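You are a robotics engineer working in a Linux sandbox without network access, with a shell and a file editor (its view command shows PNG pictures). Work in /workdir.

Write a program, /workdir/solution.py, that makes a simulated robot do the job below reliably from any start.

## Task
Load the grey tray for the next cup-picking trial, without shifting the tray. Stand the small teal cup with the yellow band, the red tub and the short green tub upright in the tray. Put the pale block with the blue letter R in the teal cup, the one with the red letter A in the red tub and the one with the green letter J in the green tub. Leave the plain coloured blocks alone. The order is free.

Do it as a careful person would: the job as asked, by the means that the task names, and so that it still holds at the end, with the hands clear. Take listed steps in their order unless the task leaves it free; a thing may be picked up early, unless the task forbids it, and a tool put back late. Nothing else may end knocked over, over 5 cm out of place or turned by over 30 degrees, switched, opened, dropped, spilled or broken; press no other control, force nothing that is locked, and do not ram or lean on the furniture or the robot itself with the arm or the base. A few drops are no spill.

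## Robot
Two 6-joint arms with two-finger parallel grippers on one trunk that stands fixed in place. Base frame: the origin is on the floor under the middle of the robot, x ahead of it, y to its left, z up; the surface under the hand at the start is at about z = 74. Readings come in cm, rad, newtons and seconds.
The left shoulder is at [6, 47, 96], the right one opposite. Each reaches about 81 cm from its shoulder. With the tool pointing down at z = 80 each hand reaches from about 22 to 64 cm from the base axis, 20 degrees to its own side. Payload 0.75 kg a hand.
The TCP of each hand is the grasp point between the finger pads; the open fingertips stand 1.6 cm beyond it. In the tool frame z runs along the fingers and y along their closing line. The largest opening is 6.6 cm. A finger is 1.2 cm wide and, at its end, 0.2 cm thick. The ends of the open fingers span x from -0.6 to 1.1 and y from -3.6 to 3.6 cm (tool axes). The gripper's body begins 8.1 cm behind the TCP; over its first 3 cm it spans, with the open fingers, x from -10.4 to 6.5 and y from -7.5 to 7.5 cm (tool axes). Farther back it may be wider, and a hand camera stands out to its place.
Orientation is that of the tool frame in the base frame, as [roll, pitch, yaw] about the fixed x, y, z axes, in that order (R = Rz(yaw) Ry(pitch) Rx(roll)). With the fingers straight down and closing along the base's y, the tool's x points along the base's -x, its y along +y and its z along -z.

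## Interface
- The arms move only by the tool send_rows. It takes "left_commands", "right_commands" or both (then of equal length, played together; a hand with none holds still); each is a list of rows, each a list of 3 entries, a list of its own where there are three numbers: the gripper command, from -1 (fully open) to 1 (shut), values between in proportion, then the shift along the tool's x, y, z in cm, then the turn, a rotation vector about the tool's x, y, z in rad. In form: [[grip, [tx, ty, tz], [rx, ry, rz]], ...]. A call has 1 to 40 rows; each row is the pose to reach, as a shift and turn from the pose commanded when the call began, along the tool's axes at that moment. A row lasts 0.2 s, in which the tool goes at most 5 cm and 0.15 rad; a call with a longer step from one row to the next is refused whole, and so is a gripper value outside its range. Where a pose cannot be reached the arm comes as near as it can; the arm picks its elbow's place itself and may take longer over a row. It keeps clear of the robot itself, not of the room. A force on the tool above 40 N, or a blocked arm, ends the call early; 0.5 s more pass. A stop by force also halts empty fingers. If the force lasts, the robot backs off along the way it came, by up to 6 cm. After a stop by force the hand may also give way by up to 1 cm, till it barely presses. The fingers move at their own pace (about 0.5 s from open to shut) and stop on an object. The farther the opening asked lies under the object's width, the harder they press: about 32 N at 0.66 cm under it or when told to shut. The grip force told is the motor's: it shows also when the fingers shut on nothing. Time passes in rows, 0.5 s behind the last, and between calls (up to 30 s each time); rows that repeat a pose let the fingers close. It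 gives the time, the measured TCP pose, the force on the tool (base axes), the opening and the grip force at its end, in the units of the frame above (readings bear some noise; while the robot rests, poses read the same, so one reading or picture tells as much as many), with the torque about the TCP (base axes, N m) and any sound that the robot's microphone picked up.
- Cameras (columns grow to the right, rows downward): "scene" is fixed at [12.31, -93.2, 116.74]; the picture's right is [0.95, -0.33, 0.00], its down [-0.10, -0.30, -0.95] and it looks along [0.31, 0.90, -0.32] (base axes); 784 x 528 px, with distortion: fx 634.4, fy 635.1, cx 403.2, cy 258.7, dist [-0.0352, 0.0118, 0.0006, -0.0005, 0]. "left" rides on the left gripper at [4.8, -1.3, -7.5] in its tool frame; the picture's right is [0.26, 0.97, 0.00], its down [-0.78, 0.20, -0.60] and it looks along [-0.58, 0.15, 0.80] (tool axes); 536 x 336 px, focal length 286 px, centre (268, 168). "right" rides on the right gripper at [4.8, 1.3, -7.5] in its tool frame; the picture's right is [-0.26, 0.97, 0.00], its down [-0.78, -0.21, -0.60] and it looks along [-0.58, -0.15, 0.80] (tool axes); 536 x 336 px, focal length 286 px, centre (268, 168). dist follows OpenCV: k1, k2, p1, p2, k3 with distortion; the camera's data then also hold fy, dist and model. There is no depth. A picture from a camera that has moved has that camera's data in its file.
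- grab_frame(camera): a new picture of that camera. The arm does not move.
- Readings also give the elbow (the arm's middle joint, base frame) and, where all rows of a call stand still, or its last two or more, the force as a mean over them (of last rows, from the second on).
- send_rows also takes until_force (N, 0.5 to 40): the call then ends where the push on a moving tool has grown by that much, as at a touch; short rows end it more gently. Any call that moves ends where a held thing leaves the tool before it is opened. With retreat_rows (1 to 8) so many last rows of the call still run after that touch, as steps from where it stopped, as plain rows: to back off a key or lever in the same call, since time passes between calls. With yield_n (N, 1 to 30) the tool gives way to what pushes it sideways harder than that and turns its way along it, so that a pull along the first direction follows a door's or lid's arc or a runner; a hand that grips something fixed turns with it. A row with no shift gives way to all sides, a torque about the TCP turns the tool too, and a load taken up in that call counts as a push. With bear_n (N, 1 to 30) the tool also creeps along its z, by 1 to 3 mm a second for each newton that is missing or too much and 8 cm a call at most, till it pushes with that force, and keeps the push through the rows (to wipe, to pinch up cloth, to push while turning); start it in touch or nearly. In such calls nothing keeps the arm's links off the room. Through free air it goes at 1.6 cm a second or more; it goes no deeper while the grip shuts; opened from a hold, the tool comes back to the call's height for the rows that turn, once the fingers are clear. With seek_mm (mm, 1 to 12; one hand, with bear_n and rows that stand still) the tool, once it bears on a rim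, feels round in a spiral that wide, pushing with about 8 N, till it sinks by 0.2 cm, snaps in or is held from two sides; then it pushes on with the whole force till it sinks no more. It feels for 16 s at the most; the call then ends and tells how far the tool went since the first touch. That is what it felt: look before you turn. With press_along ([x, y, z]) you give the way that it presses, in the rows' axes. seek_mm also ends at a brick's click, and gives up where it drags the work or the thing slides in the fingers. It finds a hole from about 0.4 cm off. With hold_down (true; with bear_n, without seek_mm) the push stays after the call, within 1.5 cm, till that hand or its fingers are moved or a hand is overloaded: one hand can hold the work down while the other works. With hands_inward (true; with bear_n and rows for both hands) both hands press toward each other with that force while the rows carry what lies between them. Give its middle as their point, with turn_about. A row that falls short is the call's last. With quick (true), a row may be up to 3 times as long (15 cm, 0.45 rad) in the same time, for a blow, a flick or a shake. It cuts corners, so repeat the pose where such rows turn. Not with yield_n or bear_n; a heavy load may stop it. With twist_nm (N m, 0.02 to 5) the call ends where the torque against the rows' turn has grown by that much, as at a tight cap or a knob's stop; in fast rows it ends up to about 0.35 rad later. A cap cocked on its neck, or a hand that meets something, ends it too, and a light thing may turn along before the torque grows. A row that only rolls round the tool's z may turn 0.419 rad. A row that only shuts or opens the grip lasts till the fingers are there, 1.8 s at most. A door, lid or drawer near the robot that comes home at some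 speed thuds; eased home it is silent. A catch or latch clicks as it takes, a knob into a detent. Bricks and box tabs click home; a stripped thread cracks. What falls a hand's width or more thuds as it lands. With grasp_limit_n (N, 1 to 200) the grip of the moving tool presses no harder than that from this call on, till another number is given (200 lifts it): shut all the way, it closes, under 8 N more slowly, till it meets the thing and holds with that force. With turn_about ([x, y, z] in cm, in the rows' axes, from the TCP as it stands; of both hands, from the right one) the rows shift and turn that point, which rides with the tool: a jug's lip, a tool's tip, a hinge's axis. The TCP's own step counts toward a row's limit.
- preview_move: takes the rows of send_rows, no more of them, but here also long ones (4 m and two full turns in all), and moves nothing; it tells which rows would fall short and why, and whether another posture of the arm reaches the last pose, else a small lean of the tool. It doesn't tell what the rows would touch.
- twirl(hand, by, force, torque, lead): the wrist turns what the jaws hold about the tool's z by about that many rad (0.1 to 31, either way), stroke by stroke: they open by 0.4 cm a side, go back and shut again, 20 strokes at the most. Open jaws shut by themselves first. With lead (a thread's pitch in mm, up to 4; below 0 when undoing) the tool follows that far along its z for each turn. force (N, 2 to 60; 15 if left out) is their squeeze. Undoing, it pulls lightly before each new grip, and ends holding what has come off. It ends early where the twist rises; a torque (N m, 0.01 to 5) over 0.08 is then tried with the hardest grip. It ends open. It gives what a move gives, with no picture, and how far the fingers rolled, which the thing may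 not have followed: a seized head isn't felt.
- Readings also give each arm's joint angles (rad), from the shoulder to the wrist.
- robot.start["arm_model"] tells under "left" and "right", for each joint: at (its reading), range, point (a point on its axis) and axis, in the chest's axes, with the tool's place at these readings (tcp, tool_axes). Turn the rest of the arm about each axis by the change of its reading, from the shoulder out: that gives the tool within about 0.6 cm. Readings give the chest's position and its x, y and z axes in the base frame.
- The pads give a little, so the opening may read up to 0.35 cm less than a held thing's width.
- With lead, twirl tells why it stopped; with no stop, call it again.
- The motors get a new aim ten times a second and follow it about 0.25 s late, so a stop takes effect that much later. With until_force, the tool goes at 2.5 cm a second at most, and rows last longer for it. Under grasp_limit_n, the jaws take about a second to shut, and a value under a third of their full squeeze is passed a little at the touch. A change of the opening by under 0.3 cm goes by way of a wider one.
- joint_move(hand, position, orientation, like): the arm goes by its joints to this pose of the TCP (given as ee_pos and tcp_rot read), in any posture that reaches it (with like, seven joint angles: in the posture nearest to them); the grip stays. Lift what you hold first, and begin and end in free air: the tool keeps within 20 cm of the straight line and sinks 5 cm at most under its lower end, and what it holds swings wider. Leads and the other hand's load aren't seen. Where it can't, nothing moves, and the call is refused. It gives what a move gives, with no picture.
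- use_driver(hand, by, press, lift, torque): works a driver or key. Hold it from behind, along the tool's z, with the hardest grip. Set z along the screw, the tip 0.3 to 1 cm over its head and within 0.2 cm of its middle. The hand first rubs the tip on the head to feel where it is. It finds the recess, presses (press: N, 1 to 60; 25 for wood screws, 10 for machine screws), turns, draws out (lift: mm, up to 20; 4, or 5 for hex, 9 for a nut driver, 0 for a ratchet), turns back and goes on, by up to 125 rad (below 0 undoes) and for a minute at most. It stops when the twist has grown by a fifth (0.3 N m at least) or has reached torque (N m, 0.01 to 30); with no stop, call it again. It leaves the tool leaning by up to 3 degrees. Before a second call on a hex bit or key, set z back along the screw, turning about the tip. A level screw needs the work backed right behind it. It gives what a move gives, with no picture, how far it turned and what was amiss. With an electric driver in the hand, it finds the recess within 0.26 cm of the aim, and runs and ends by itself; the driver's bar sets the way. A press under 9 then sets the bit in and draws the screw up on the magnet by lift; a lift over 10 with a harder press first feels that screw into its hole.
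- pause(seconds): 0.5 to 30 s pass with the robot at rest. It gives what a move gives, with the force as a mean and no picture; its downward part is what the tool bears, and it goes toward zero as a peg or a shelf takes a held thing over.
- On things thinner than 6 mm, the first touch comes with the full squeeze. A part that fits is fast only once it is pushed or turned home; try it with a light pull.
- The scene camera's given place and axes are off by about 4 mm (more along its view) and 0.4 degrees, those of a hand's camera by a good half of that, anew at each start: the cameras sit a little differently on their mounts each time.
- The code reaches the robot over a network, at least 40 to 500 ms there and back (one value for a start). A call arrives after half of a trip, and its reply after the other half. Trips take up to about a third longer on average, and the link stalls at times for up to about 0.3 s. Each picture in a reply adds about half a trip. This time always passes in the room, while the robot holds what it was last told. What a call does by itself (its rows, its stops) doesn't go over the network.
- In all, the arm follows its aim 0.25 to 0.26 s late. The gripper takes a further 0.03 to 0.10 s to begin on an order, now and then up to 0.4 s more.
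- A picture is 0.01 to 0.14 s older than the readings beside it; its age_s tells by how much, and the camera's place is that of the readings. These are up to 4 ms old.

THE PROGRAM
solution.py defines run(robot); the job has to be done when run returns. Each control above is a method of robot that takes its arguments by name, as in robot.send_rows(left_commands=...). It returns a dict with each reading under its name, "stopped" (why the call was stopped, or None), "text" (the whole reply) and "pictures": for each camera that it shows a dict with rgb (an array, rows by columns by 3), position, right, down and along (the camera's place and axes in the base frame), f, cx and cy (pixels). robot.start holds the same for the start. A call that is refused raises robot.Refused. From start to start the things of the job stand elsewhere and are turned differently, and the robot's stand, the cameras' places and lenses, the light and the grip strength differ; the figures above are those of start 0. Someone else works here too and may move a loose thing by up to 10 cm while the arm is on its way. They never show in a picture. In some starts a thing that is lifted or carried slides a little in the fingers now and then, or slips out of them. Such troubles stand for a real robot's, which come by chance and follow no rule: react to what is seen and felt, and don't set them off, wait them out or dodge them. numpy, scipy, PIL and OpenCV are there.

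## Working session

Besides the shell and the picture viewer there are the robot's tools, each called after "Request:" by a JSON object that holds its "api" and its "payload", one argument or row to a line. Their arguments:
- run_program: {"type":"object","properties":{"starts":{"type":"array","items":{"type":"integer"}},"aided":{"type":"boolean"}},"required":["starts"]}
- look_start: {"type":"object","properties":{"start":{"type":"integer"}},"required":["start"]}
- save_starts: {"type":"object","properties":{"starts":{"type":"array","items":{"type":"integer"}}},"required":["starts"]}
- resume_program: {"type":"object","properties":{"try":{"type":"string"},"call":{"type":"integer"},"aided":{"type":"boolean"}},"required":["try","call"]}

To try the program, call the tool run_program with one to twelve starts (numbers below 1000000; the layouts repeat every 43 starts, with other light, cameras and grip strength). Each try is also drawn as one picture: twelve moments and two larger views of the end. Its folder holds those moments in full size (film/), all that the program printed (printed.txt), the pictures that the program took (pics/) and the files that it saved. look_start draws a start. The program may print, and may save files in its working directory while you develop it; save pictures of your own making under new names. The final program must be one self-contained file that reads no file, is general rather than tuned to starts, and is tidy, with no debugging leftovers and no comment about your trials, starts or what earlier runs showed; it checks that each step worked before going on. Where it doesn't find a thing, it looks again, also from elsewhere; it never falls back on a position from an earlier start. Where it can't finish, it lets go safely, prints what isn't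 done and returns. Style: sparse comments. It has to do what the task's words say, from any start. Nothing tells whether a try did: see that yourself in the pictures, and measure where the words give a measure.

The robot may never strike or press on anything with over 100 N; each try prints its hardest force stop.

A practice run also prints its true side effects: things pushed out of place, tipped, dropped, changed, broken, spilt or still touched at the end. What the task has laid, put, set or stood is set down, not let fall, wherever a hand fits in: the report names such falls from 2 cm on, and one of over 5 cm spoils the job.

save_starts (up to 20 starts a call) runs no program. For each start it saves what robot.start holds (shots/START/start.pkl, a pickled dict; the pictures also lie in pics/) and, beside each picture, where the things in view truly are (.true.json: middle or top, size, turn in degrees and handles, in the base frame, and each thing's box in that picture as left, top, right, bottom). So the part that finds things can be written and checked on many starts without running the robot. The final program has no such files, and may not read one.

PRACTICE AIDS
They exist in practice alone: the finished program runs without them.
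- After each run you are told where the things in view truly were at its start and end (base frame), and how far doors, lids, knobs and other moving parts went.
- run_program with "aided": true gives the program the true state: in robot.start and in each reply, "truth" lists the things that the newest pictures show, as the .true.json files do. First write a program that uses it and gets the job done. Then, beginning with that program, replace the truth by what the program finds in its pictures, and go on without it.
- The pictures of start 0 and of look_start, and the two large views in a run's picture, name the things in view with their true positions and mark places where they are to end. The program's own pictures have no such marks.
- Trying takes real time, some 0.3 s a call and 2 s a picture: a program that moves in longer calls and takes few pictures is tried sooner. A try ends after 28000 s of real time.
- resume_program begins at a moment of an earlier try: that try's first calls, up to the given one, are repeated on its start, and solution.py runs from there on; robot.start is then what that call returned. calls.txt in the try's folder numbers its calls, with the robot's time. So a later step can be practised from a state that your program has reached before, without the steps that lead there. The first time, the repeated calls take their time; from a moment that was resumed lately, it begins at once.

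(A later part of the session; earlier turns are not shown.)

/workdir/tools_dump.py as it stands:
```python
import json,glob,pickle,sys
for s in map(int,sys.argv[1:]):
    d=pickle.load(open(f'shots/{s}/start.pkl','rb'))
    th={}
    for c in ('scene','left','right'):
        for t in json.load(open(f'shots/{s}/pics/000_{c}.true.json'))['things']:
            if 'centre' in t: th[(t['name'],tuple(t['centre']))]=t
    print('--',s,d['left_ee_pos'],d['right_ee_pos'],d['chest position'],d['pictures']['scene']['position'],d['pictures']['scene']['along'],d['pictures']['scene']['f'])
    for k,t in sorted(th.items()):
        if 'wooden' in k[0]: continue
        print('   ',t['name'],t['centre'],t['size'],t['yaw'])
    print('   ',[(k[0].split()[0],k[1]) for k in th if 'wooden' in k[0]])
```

View /workdir/pics/m0.png

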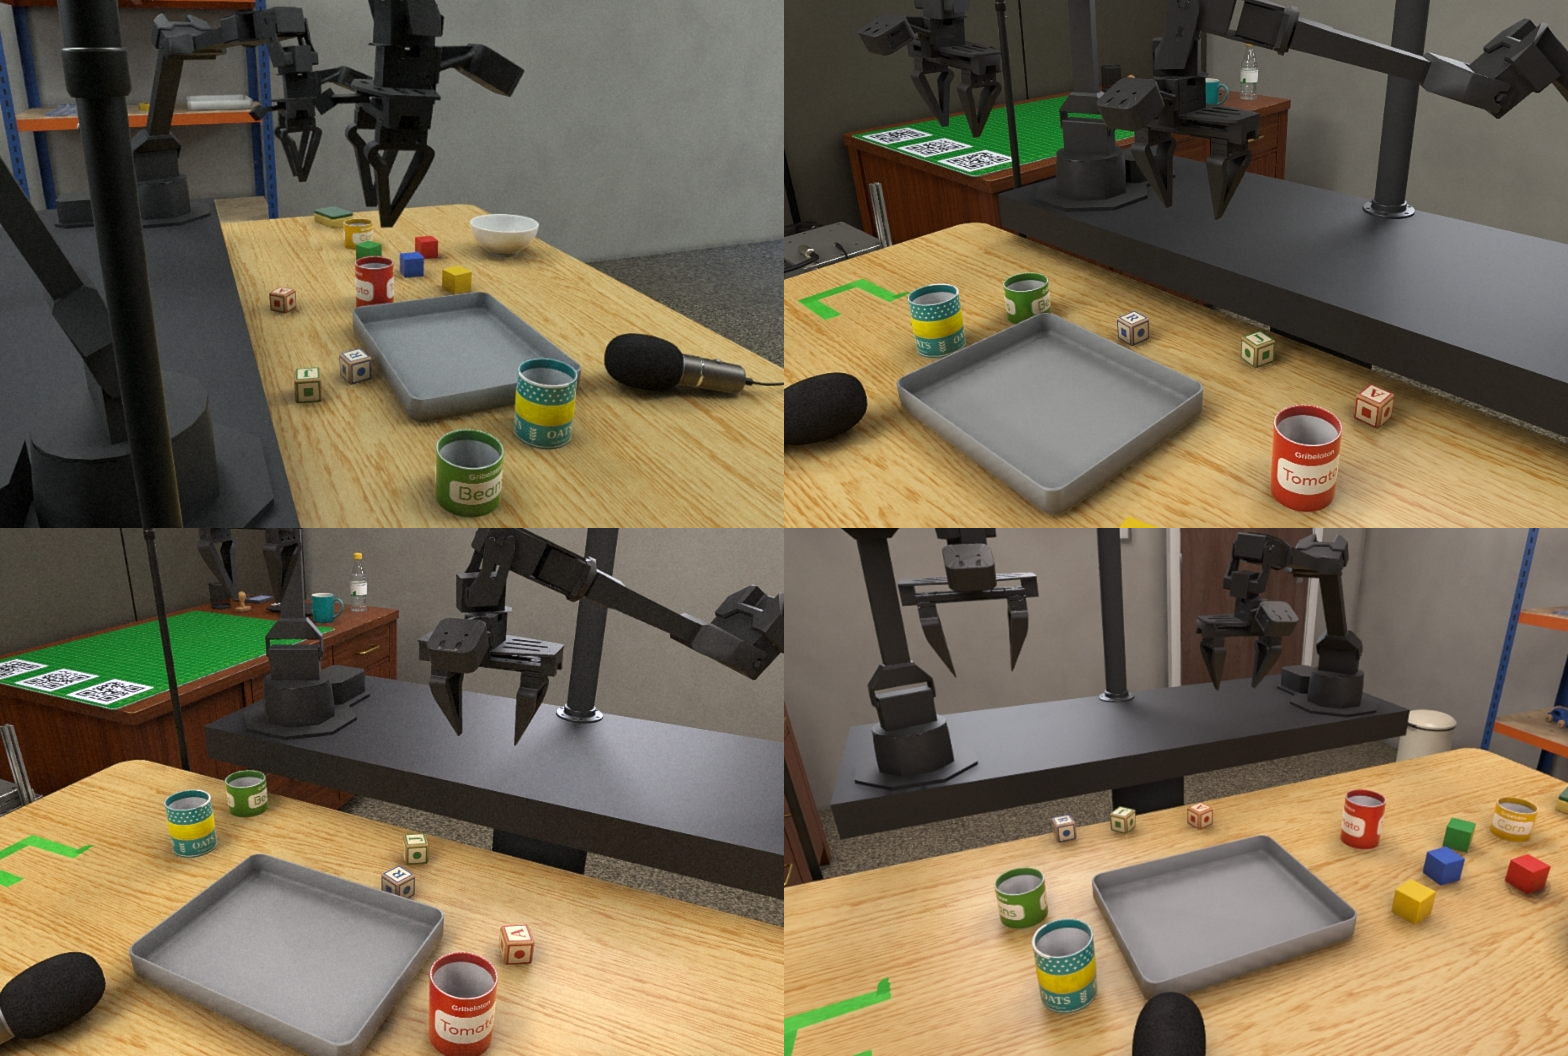

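View /workdir/pics/m4.png

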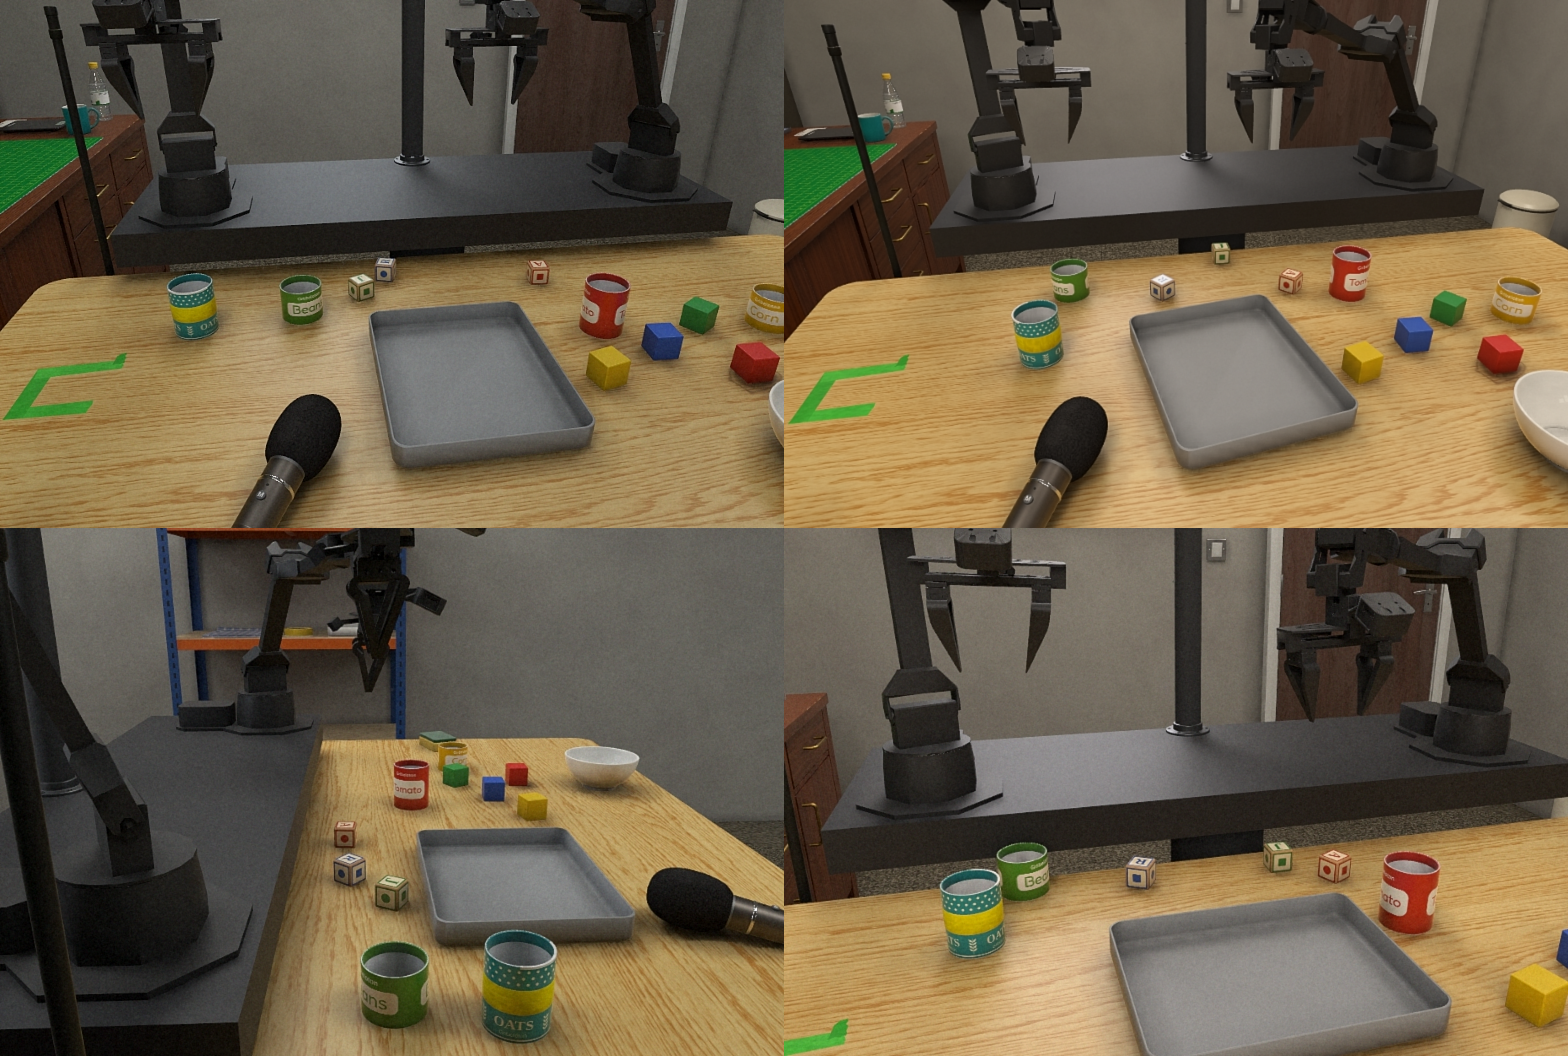

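View /workdir/pics/m8.png

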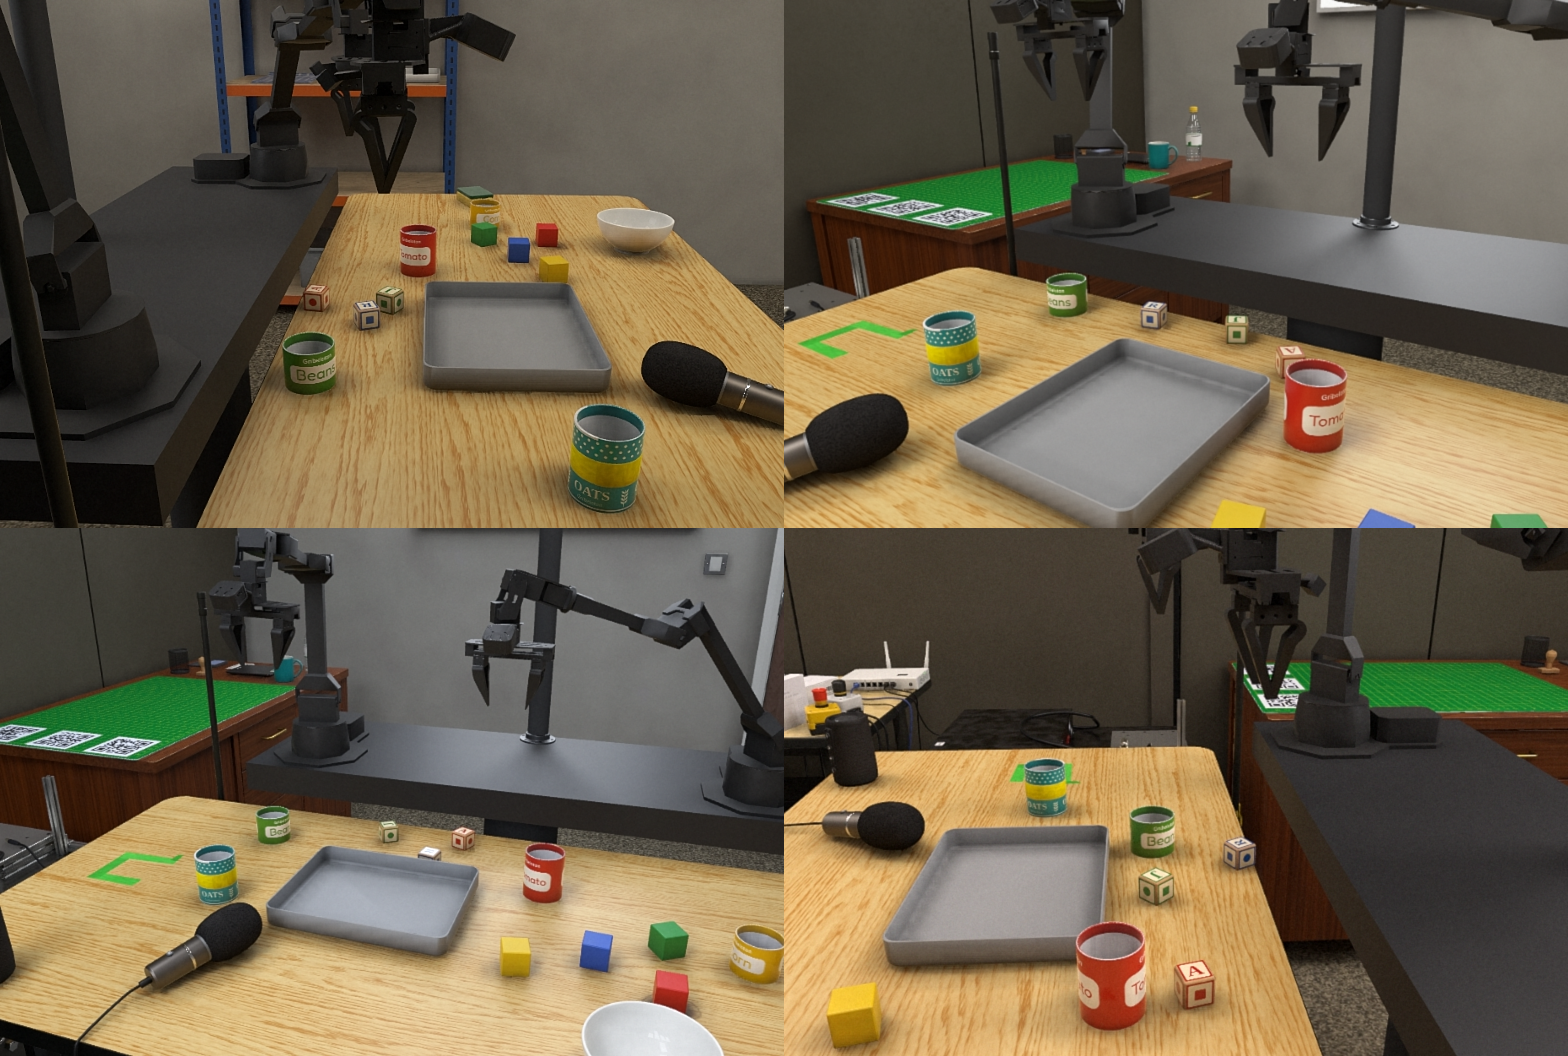

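View /workdir/pics/m16.png

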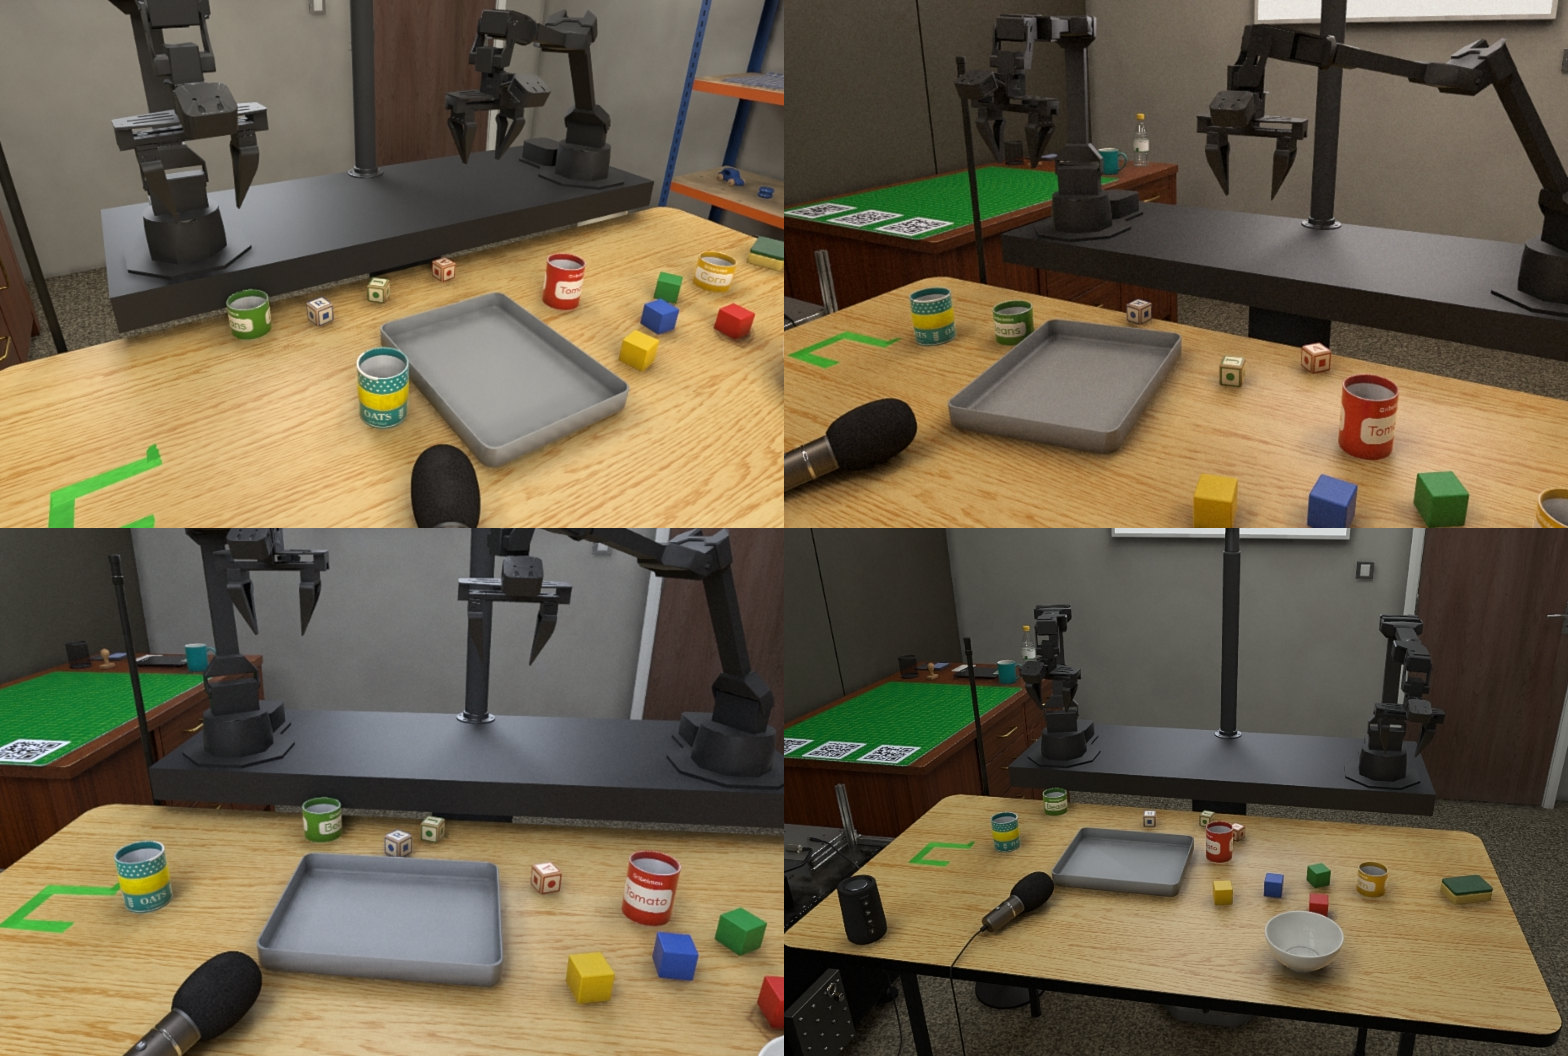

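```bash
cd /workdir; cat shots/19/pics/000_scene.true.json; echo; cat shots/19/pics/000_left.true.json
```

```text
{"time_s": 0.0, "things": [{"name": "green bean tub", "centre": [25.1, -43.6, 76.8], "size": [6.6, 6.6, 5.6], "yaw": 27.0, "tilt": 0, "foot_top_z": [74.0, 79.6], "box": [259, 260, 284, 287]}, {"name": "grey tray", "top": [52.0, -16.0, 74.3], "size": [27.0, 21.0], "yaw": -90.0}, {"name": "letter block", "centre": [26.6, 0.1, 75.7], "size": [3.4, 3.4, 3.4], "yaw": -14.0, "tilt": 0, "foot_top_z": [74.0, 77.4], "box": [415, 282, 431, 299]}, {"name": "small cup", "centre": [47.2, -48.8, 78.0], "size": [6.6, 6.6, 8.1], "yaw": -58.0, "tilt": 0, "foot_top_z": [74.0, 82.1], "box": [207, 284, 237, 325]}, {"name": "letter block", "centre": [29.1, -15.3, 75.7], "size": [3.4, 3.4, 3.4], "yaw": -81.0, "tilt": 0, "foot_top_z": [74.0, 77.4], "box": [359, 282, 373, 299]}, {"name": "red tomato tub", "centre": [43.3, 5.6, 78.0], "size": [6.6, 6.6, 8.1], "yaw": -57.0, "tilt": 0, "foot_top_z": [74.0, 82.1], "box": [422, 293, 449, 335]}, {"name": "letter block", "centre": [33.0, 8.8, 75.7], "size": [3.4, 3.4, 3.4], "yaw": -28.0, "tilt": 0, "foot_top_z": [74.0, 77.4], "box": [448, 295, 462, 314]}, {"name": "yellow corn tub", "centre": [53.0, 42.0, 76.8], "size": [6.6, 6.6, 5.6], "yaw": -60.0, "tilt": 0, "foot_top_z": [74.0, 79.6], "box": [572, 333, 605, 369]}, {"name": "green wooden block", "centre": [52.0, 30.0, 76.0], "size": [4.0, 4.0, 4.0], "yaw": -59.0, "tilt": 0, "foot_top_z": [74.0, 78.0], "box": [522, 335, 547, 360]}, {"name": "sponge", "centre": [52.0, 63.0, 75.6], "corners": [[56.4, 59.8, 74.3], [53.3, 68.2, 74.3], [47.7, 66.2, 75.7], [50.7, 57.8, 76.9]], "top_z": 77.2, "box": [656, 346, 709, 377]}, {"name": "red wooden block", "centre": [65.0, 30.0, 76.0], "size": [4.0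, 4.0, 4.0], "yaw": -90.0, "tilt": 0, "foot_top_z": [74.0, 78.0], "box": [525, 365, 545, 389]}, {"name": "blue wooden block", "centre": [58.0, 20.0, 76.0], "size": [4.0, 4.0, 4.0], "yaw": -93.0, "tilt": 0, "foot_top_z": [74.0, 78.0], "box": [479, 345, 499, 370]}, {"name": "grey tray", "centre": [52.0, -16.0, 75.7], "size": [30.0, 24.0, 3.5], "yaw": -90.0, "tilt": 0, "foot_top_z": [74.0, 77.5], "box": [267, 299, 410, 369]}]}
{"time_s": 0.0, "things": [{"name": "green bean tub", "centre": [25.1, -43.6, 76.8], "size": [6.6, 6.6, 5.6], "yaw": 27.0, "tilt": 0, "foot_top_z": [74.0, 79.6]}, {"name": "grey tray", "top": [52.0, -16.0, 74.3], "size": [27.0, 21.0], "yaw": -90.0}, {"name": "letter block", "centre": [26.6, 0.1, 75.7], "size": [3.4, 3.4, 3.4], "yaw": -14.0, "tilt": 0, "foot_top_z": [74.0, 77.4]}, {"name": "small cup", "centre": [47.2, -48.8, 78.0], "size": [6.6, 6.6, 8.1], "yaw": -58.0, "tilt": 0, "foot_top_z": [74.0, 82.1]}, {"name": "letter block", "centre": [29.1, -15.3, 75.7], "size": [3.4, 3.4, 3.4], "yaw": -81.0, "tilt": 0, "foot_top_z": [74.0, 77.4]}, {"name": "red tomato tub", "centre": [43.3, 5.6, 78.0], "size": [6.6, 6.6, 8.1], "yaw": -57.0, "tilt": 0, "foot_top_z": [74.0, 82.1]}, {"name": "letter block", "centre": [33.0, 8.8, 75.7], "size": [3.4, 3.4, 3.4], "yaw": -28.0, "tilt": 0, "foot_top_z": [74.0, 77.4]}, {"name": "yellow corn tub", "centre": [53.0, 42.0, 76.8], "size": [6.6, 6.6, 5.6], "yaw": -60.0, "tilt": 0, "foot_top_z": [74.0, 79.6], "box": [185, 74, 244, 140]}, {"name": "green wooden block", "centre": [52.0, 30.0, 76.0], "size": [4.0, 4.0, 4.0], "yaw": -59.0, "tilt": 0, "foot_top_z": [74.0, 78.0], "box": [96, 44, 153, 88]}, {"name": "sponge", "centre": [52.0, 63.0, 75.6], "corners": [[56.4, 59.8, 74.3], [53.3, 68.2, 74.3], [47.7, 66.2, 75.7], [50.7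, 57.8, 76.9]], "top_z": 77.2, "box": [327, 119, 405, 168]}, {"name": "red wooden block", "centre": [65.0, 30.0, 76.0], "size": [4.0, 4.0, 4.0], "yaw": -90.0, "tilt": 0, "foot_top_z": [74.0, 78.0]}, {"name": "blue wooden block", "centre": [58.0, 20.0, 76.0], "size": [4.0, 4.0, 4.0], "yaw": -93.0, "tilt": 0, "foot_top_z": [74.0, 78.0], "box": [21, 61, 74, 96]}, {"name": "grey tray", "centre": [52.0, -16.0, 75.7], "size": [30.0, 24.0, 3.5], "yaw": -90.0, "tilt": 0, "foot_top_z": [74.0, 77.5]}]}
```

```bash
cd /workdir; python3 -c "
from PIL import Image
im=Image.new('RGB',(536*3,336*4))
k=0
for s in (1,3,5,7,12,16):
  for c in ('left','right'):
    im.paste(Image.open(f'shots/{s}/pics/000_{c}.png'),((k//4)*536,(k%4)*336));k+=1
im.save('pics/h.png')
"
```

```text
(no output)
```

View /workdir/pics/h.png

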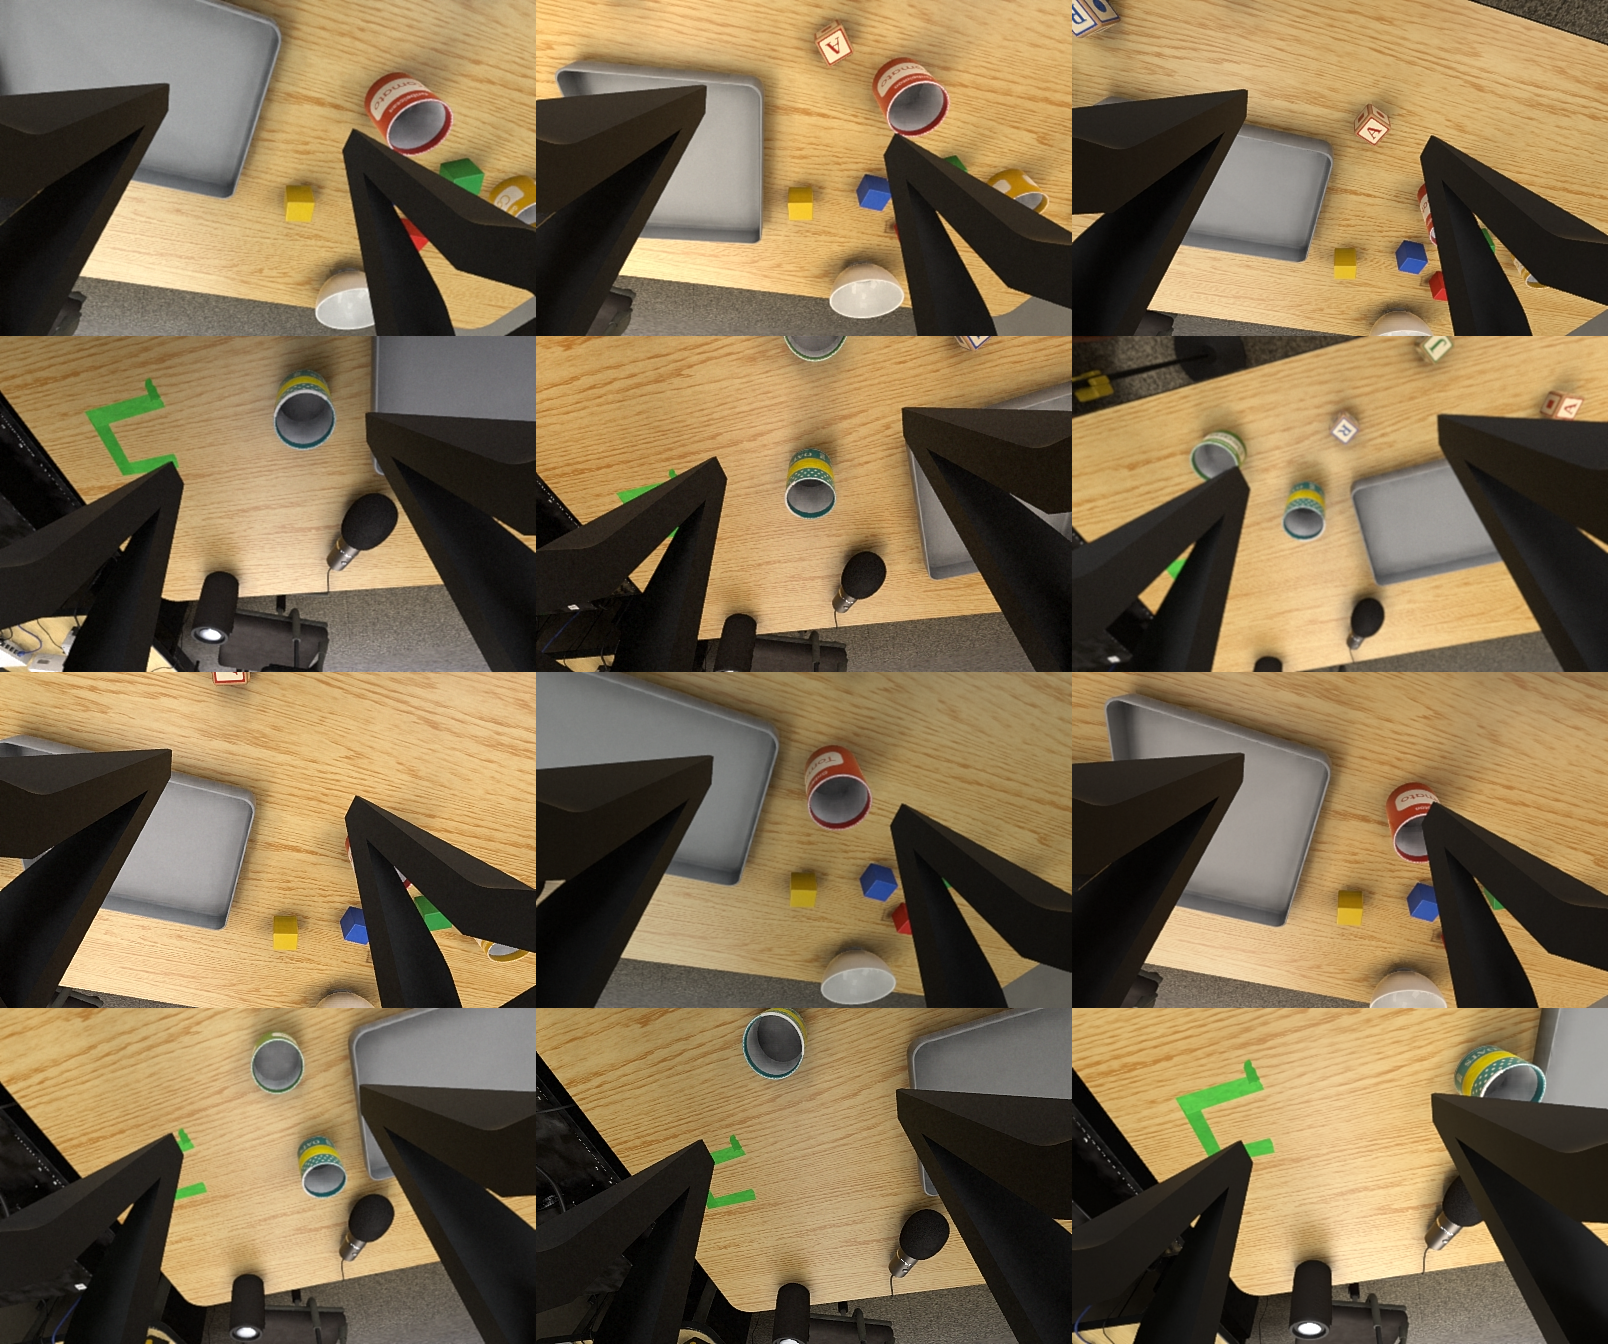

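```bash
mkdir -p /workdir/dev; cd /workdir; mv tools_dump.py dev/; cat > solution.py <<'E'
import numpy as np, pickle, time
from scipy.spatial.transform import Rotation as Rot

def pose(r,h):
    return np.array(r[h+'_ee_pos'],float), Rot.from_euler('xyz',r[h+'_tcp_rot']).as_matrix()
def down(yaw):
    return Rot.from_euler('z',yaw).as_matrix()@np.diag([-1.,1,-1])
def rows_to(p0,R0,p1,R1,g,step=3.0,hold=0):
    d=R0.T@(p1-p0); w=Rot.from_matrix(R0.T@R1).as_rotvec()
    n=int(max(1,np.ceil(np.linalg.norm(d)/step),np.ceil(np.linalg.norm(w)/0.13)))
    rows=[[g,(d*(i+1)/n).tolist(),(w*(i+1)/n).tolist()] for i in range(n)]
    return rows+[rows[-1]]*hold
def run(robot):
    r=robot.start
    log=[]
    print([a for a in dir(robot) if not a.startswith('_')])
    def go(h,p,R,g=-1,pic=True,hold=2):
        nonlocal r
        p0,R0=pose(r,h)
        rows=rows_to(p0,R0,np.array(p,float),R,g,hold=hold)
        t0=time.time()
        r=robot.send_rows(**{h+'_commands':rows})
        p1,R1=pose(r,h)
        print(h,np.round(p,2),'err',np.round(p1-p,2),np.round(np.degrees(Rot.from_matrix(R1@R.T).as_rotvec()),2),r['stopped'],r[h+'_contact_force'],r['time'],list(r.get('pictures',{})),round(time.time()-t0,2))
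        if pic:
            f=robot.grab_frame(camera=h)
            log.append((h,{k:v for k,v in r.items() if k!='pictures'},f))
        return r
    go('left',[35,25,102],down(0))
    print(r['text']); print(r.keys()); print(log[-1][2].keys()); print(log[-1][2]['text'])
    pv=robot.preview_move(right_commands=[[-1,[-30,30,20],[0,0,0]],[-1,[-40,45,20],[0,0,0]]])
    print(pv)
    go('left',[35,10,102],down(0))
    go('left',[35,5,95],down(0))
    go('left',[35,5,95],down(-0.8))
    go('left',[35,5,90],down(-0.8),g=0)
    go('left',[35,5,95],down(-1.6),g=1)
    go('left',[35,30,102],down(0))
    go('right',[30,-30,102],down(0))
    go('right',[40,-25,102],down(0))
    go('right',[40,-15,102],down(0))
    go('right',[40,-15,95],down(0.8))
    go('right',[40,-15,95],down(1.6),g=0)
    go('right',[40,-15,95],down(-0.8),g=1)
    go('right',[40,-15,90],down(0))
    for k in range(6): go('right',[40,-15,90],down(0),pic=False)
    for k in range(4): go('right',[40.5,-15,90],down(0),pic=False)
    for k in range(4): go('right',[40.5,-14.5,90],down(0),pic=False)
    for k in range(4): go('right',[40.5,-14.5,90.5],down(0),pic=False)
    go('right',[28,-18,84],down(0))
    f=robot.grab_frame(camera='scene')
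    log.append(('scene',{k:v for k,v in r.items() if k!='pictures'},f))
    pickle.dump(log,open('log.pkl','wb'))
E
```

```text
(no output)
```

Request:
{"api": "run_program", "payload": {
  "starts": [0],
  "aided": true
}}

```text
start 0: the program ran to its end; ended at 59 s after 50 calls; force stops 0; side effects: none; picture: runs/002_start0/film.png
truly, at the start (base frame, cm): green bean tub middle [36.1, -44.3, 76.8], turned 100.0 degrees; grey tray top [47.0, -16.0, 74.3], turned -90.0 degrees; letter block middle [24.5, -20.1, 75.7], turned 170.0 degrees; small cup middle [49.0, -37.1, 78.0], turned 24.0 degrees; letter block middle [31.6, -17.1, 75.7], turned 102.0 degrees; red tomato tub middle [41.3, 6.4, 78.0], turned -179.0 degrees; letter block middle [25.9, 10.2, 75.7], turned 136.0 degrees; grey tray middle [47.0, -16.0, 75.7], turned -90.0 degrees; yellow wooden block middle [58.0, 9.0, 76.0], turned -76.0 degrees; blue wooden block middle [53.0, 20.0, 76.0], turned -93.0 degrees; green wooden block middle [47.0, 30.0, 76.0], turned -59.0 degrees
truly, at the end (base frame, cm): green bean tub middle [36.1, -44.3, 76.8], turned 100.0 degrees; grey tray top [47.0, -16.0, 74.3], turned -90.0 degrees; letter block middle [24.5, -20.1, 75.7], turned 170.0 degrees; small cup middle [49.0, -37.1, 78.0], turned 24.0 degrees; letter block middle [31.6, -17.1, 75.7], turned 102.0 degrees; red tomato tub middle [41.3, 6.4, 78.0], turned -179.0 degrees; letter block middle [25.9, 10.2, 75.7], turned 136.0 degrees; grey tray middle [47.0, -16.0, 75.7], turned -90.0 degrees; green wooden block middle [47.0, 30.0, 76.0], turned -59.0 degrees; yellow corn tub middle [48.0, 42.0, 76.8], turned -60.0 degrees; blue wooden block middle [53.0, 20.0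, 76.0], turned -93.0 degrees; red wooden block middle [60.0, 30.0, 76.0], turned -90.0 degrees; yellow wooden block middle [58.0, 9.0, 76.0], turned -76.0 degrees; foam windscreen middle [67.0, -31.7, 77.7], turned -26.0 degrees; sponge middle [47.0, 63.0, 75.6]
truly, parts that move: microphone mute button slides from 0 (shut) to 2 (open) mm: -0 at the start, -0 to -0 on the way, -0 at the end
-0.09] None [-12.6, -7.4, -5.3] 20.8 [] 1.47
right [ 40 -15 102] err [ 0.28 -0.04 -0.02] [-0.21 -0.11  0.09] None [-12.4, -12.3, -6.7] 22.6 [] 1.5
right [ 40 -15  95] err [0.07 0.16 0.28] [ 0.23 -0.09 -0.14] None [0.2, 1.0, 5.4] 25.1 [] 2.06
right [ 40 -15  95] err [-0.02  0.03 -0.15] [ 0.11  0.09 -0.25] None [0.1, 0.7, 4.6] 27.6 [] 1.85
right [ 40 -15  95] err [-0.09 -0.14 -0.33] [-0.35  0.35  0.83] None [-2.2, -0.9, 1.7] 32.5 [] 6.19
right [ 40 -15  90] err [0.16 0.09 0.44] [ 0.38 -0.4  -0.72] None [2.4, 1.8, 5.6] 35.0 [] 2.05
right [ 40 -15  90] err [-0.02 -0.03  0.  ] [-0.02 -0.    0.09] None [0.7, 0.6, 4.9] 36.3 [] 1.05
right [ 40 -15  90] err [-0.03 -0.03 -0.04] [-0.02 -0.    0.09] None [-1.5, -2.0, 4.1] 37.5 [] 0.89
right [ 40 -15  90] err [-0.05 -0.06 -0.11] [-0.09  0.11  0.21] None [-3.5, -4.0, 2.9] 38.6 [] 0.79
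right [ 40 -15  90] err [-0.05 -0.05 -0.15] [-0.09  0.11  0.21] None [-10.3, -8.8, -0.9] 39.8 [] 0.91
right [ 40 -15  90] err [ 0.    0.02 -0.03] [-0.32  0.12 -0.32] None [-2.6, -3.7, 2.6] 41.0 [] 0.86
right [ 40 -15  90] err [ 0.01  0.03 -0.04] [-0.21  0.11 -0.09] None [-3.3, -2.9, 1.7] 42.2 [] 2.45
right [ 40.5 -15.   90. ] err [-0.17  0.03  0.05] [ 0.09 -0.11 -0.09] None [-12.2, -9.4, -0.3] 43.3 [] 1.02
right [ 40.5 -15.   90. ] err [-0.08  0.01  0.03] [ 0.21 -0.11 -0.09] None [-10.4, -8.9, -0.2] 44.5 [] 0.85
right [ 40.5 -15.   90. ] err [0.15 0.03 0.04] [0.09 0.23 0.38] None [-12.5, -10.1, -1.1] 45.7 [] 0.92
right [ 40.5 -15.   90. ] err [ 0.16  0.01 -0.11] [0.09 0.11 0.21] None [4.7, 5.2, 3.9] 46.9 [] 0.91
right [ 40.5 -14.5  90. ] err [-0.05 -0.18 -0.07] [-0.21 -0.17 -0.38] None [-10.5, -11.1, -1.8] 48.0 [] 2.33
right [ 40.5 -14.5  90. ] err [-0.03  0.01  0.19] [0.21 0.   0.03] None [-12.3, -11.1, -1.6] 49.2 [] 0.93
right [ 40.5 -14.5  90. ] err [0.02 0.01 0.04] [-0.09 -0.    0.09] None [-9.8, -10.3, -0.4] 50.4 [] 0.82
right [ 40.5 -14.5  90. ] err [0.02 0.02 0.03] [0.03 0.   0.09] None [-4.9, -5.2, 2.4] 51.6 [] 0.82
right [ 40.5 -14.5  90.5] err [-0.02 -0.01 -0.42] [-0.21  0.23  0.09] None [-9.6, -10.3, -2.7] 52.8 [] 0.81
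right [ 40.5 -14.5  90.5] err [-0.02  0.04 -0.24] [-0.09  0.29 -0.09] None [-4.0, -3.6, -0.4] 53.9 [] 2.35
right [ 40.5 -14.5  90.5] err [ 0.01  0.02 -0.23] [-0.21  0.23 -0.09] None [1.9, -0.2, -2.1] 55.1 [] 0.91
right [ 40.5 -14.5  90.5] err [ 0.04 -0.02 -0.3 ] [-0.38 -0.    0.02] None [11.7, 10.3, -0.2] 56.3 [] 0.87
right [ 28 -18  84] err [0.04 0.14 0.1 ] [-0.49 -0.11 -0.09] None [8.2, 10.3, -3.3] 58.3 [] 1.46
```

```bash
cd /workdir; ls runs/002_start0 runs/002_start0/pics | head -40; head -c 4500 runs/002_start0/printed.txt; head -5 runs/002_start0/calls.txt
```

```text
runs/002_start0:
calls.txt
film
film.png
log.pkl
pics
printed.txt
solution.py

runs/002_start0/pics:
000_left.json
000_left.png
000_right.json
000_right.png
000_scene.json
000_scene.png
002_left.json
002_left.png
005_left.json
005_left.png
008_left.json
008_left.png
010_left.json
010_left.png
013_left.json
013_left.png
015_left.json
015_left.png
018_left.json
018_left.png
020_right.json
020_right.png
022_right.json
022_right.png
025_right.json
025_right.png
027_right.json
027_right.png
029_right.json
029_right.png
['Refused', 'start']
left [ 35  25 102] err [-0.05 -0.04 -0.34] [0.15 1.03 0.03] None [11.7, -11.1, 3.6] 2.8 [] 2.24
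time: 2.8
left_ee_pos: [34.95, 24.96, 101.66]
left_tcp_rot: [3.139, -0.018, -3.141]
left_contact_force: [11.7, -11.1, 3.6]
left_mean force: [12.19, -10.14, 4.03]
left_torque: [0.32, 0.25, 0.02]
left_finger_gap: 6.61
left_finger_force: 0.0
left_joint angles: [0.646, 0.033, 0.0, 1.676, 0.01, 1.447, 0.644]
left_elbow: [11.58, 42.81, 125.79]
right_ee_pos: [28.93, -39.73, 104.26]
right_tcp_rot: [-3.138, -0.005, -3.14]
right_contact_force: [-1.4, -0.6, -0.1]
right_mean force: [-1.39, -0.1, -0.28]
right_torque: [-0.1, 0.06, 0.02]
right_finger_gap: 6.61
right_finger_force: 0.1
right_joint angles: [0.307, -0.386, 0.0, 2.018, 0.0, 1.518, 0.305]
right_elbow: [0.5, -48.7, 125.99]
left joints allow a turn about the tool's z of: [3.665, -2.269]
chest position: [-0.02, 0.01, 95.99]
chest axes: [[1.0, 0.0, 0.0], [0.0, 1.0, 0.0], [0.0, 0.0, 1.0]]
dict_keys(['stopped', 'text', 'time', 'left_ee_pos', 'left_tcp_rot', 'left_contact_force', 'left_mean force', 'left_torque', 'left_finger_gap', 'left_finger_force', 'left_joint angles', 'left_elbow', 'right_ee_pos', 'right_tcp_rot', 'right_contact_force', 'right_mean force', 'right_torque', 'right_finger_gap', 'right_finger_force', 'right_joint angles', 'right_elbow', "left joints allow a turn about the tool's z of", 'chest position', 'chest axes', 'truth', 'pictures'])
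dict_keys(['stopped', 'text', 'taken', 'truth', 'pictures'])
taken
{'stopped': None, 'text': 'right hand would fall short: row 1, 2 (row 1: joint 2 at its end (1 is at the shoulder); short by 5.7 cm and 0.0 rad; no clear posture reaches the last pose from here)', 'right hand would fall short': 'row 1, 2 (row 1: joint 2 at its end (1 is at the shoulder); short by 5.7 cm and 0.0 rad; no clear posture reaches the last pose from here)', 'truth': [{'name': 'green bean tub', 'centre': [36.1, -44.3, 76.8], 'size': [6.6, 6.6, 5.6], 'yaw': 100.0, 'tilt': 0, 'foot_top_z': [74.0, 79.6]}, {'name': 'grey tray', 'top': [47.0, -16.0, 74.3], 'size': [27.0, 21.0], 'yaw': -90.0}, {'name': 'letter block', 'centre': [24.5, -20.1, 75.7], 'size': [3.4, 3.4, 3.4], 'yaw': 170.0, 'tilt': 0, 'foot_top_z': [74.0, 77.4]}, {'name': 'small cup', 'centre': [49.0, -37.1, 78.0], 'size': [6.6, 6.6, 8.1], 'yaw': 24.0, 'tilt': 0, 'foot_top_z': [74.0, 82.1]}, {'name': 'letter block', 'centre': [31.6, -17.1, 75.7], 'size': [3.4, 3.4, 3.4], 'yaw': 102.0, 'tilt': 0, 'foot_top_z': [74.0, 77.4]}, {'name': 'red tomato tub', 'centre': [41.3, 6.4, 78.0], 'size': [6.6, 6.6, 8.1], 'yaw': -179.0, 'tilt': 0, 'foot_top_z': [74.0, 82.1]}, {'name': 'letter block', 'centre': [25.9, 10.2, 75.7], 'size': [3.4, 3.4, 3.4], 'yaw': 136.0, 'tilt': 0, 'foot_top_z': [74.0, 77.4]}, {'name': 'green wooden block', 'centre': [47.0, 30.0, 76.0], 'size': [4.0, 4.0, 4.0], 'yaw': -59.0, 'tilt': 0, 'foot_top_z': [74.0, 78.0]}, {'name': 'blue wooden block', 'centre': [53.0, 20.0, 76.0], 'size': [4.0, 4.0, 4.0], 'yaw': -93.0, 'tilt': 0, 'foot_top_z': [74.0, 78.0]}, {'name': 'yellow corn tub', 'centre': [48.0, 42.0, 76.8], 'size': [6.6, 6.6, 5.6], 'yaw': -60.0, 'tilt': 0, 'foot_top_z': [74.0, 79.6]}, {'name': 'red wooden block', 'centre': [60.0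, 30.0, 76.0], 'size': [4.0, 4.0, 4.0], 'yaw': -90.0, 'tilt': 0, 'foot_top_z': [74.0, 78.0]}, {'name': 'yellow wooden block', 'centre': [58.0, 9.0, 76.0], 'size': [4.0, 4.0, 4.0], 'yaw': -76.0, 'tilt': 0, 'foot_top_z': [74.0, 78.0]}, {'name': 'grey tray', 'centre': [47.0, -16.0, 75.7], 'size': [30.0, 24.0, 3.5], 'yaw': -90.0, 'tilt': 0, 'foot_top_z': [74.0, 77.5]}], 'pictures': {}}
left [ 35  10 102] err [-0.22  0.52  0.82] [-0.84 -0.8   0.03] None [-7.1, 9.3, -2.6] 4.9 [] 1.66
left [35  5 95] err [0.3  0.1  0.04] [ 0.38 -0.23 -0.21] None [-11.1, 16.4, -2.7] 6.8 [] 1.91
left [35  5 95] err [ 0.07 -0.38  0.06] [-0.27 -0.22  0.54] None [0.5, -0.1, 3.7] 9.3 [] 1.91
left [35  5 90] err [-0.09 -0.17  0.4 ] [-0.43 -0.37 -0.03] None [1.4, -2.8, 6.2] 10.8 [] 1.93
left [35  5 95] err [-0.13  0.1  -1.86] [ 1.65  1.36 -0.24] None [-3.8, 4.8, -6.9] 13.3 [] 2.24
left [ 35  30 102] err [ 0.19 -0.07  0.23] [-1.18 -0.11 -0.49] None [12.8, -7.8, 1.8] 17.0 [] 2.53
right [ 30 -30 102] err [-0.05 -0.2  -0.1 ] [-0.21 -0.    0.03] None [-2.5, -2.4, 0.8] 18.9 [] 1.42
right [ 40 -25 102] err [-0.29  0.16  0.13] [-0.09 -0.11 -0.09] None [-12.6, -7.4, -5.3] 20.8 [] 1.47
right [ 40 -15 102] err [ 0.28 -0.04 -0.02] [-0.21 -0.11  0.09] None [-12.4, -12.3, -6.7] 22.6 [] 1.51 2.8 s send_rows
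2 2.9 s grab_frame
3 3.0 s preview_move
4 4.9 s send_rows
5 5.0 s grab_frame
```

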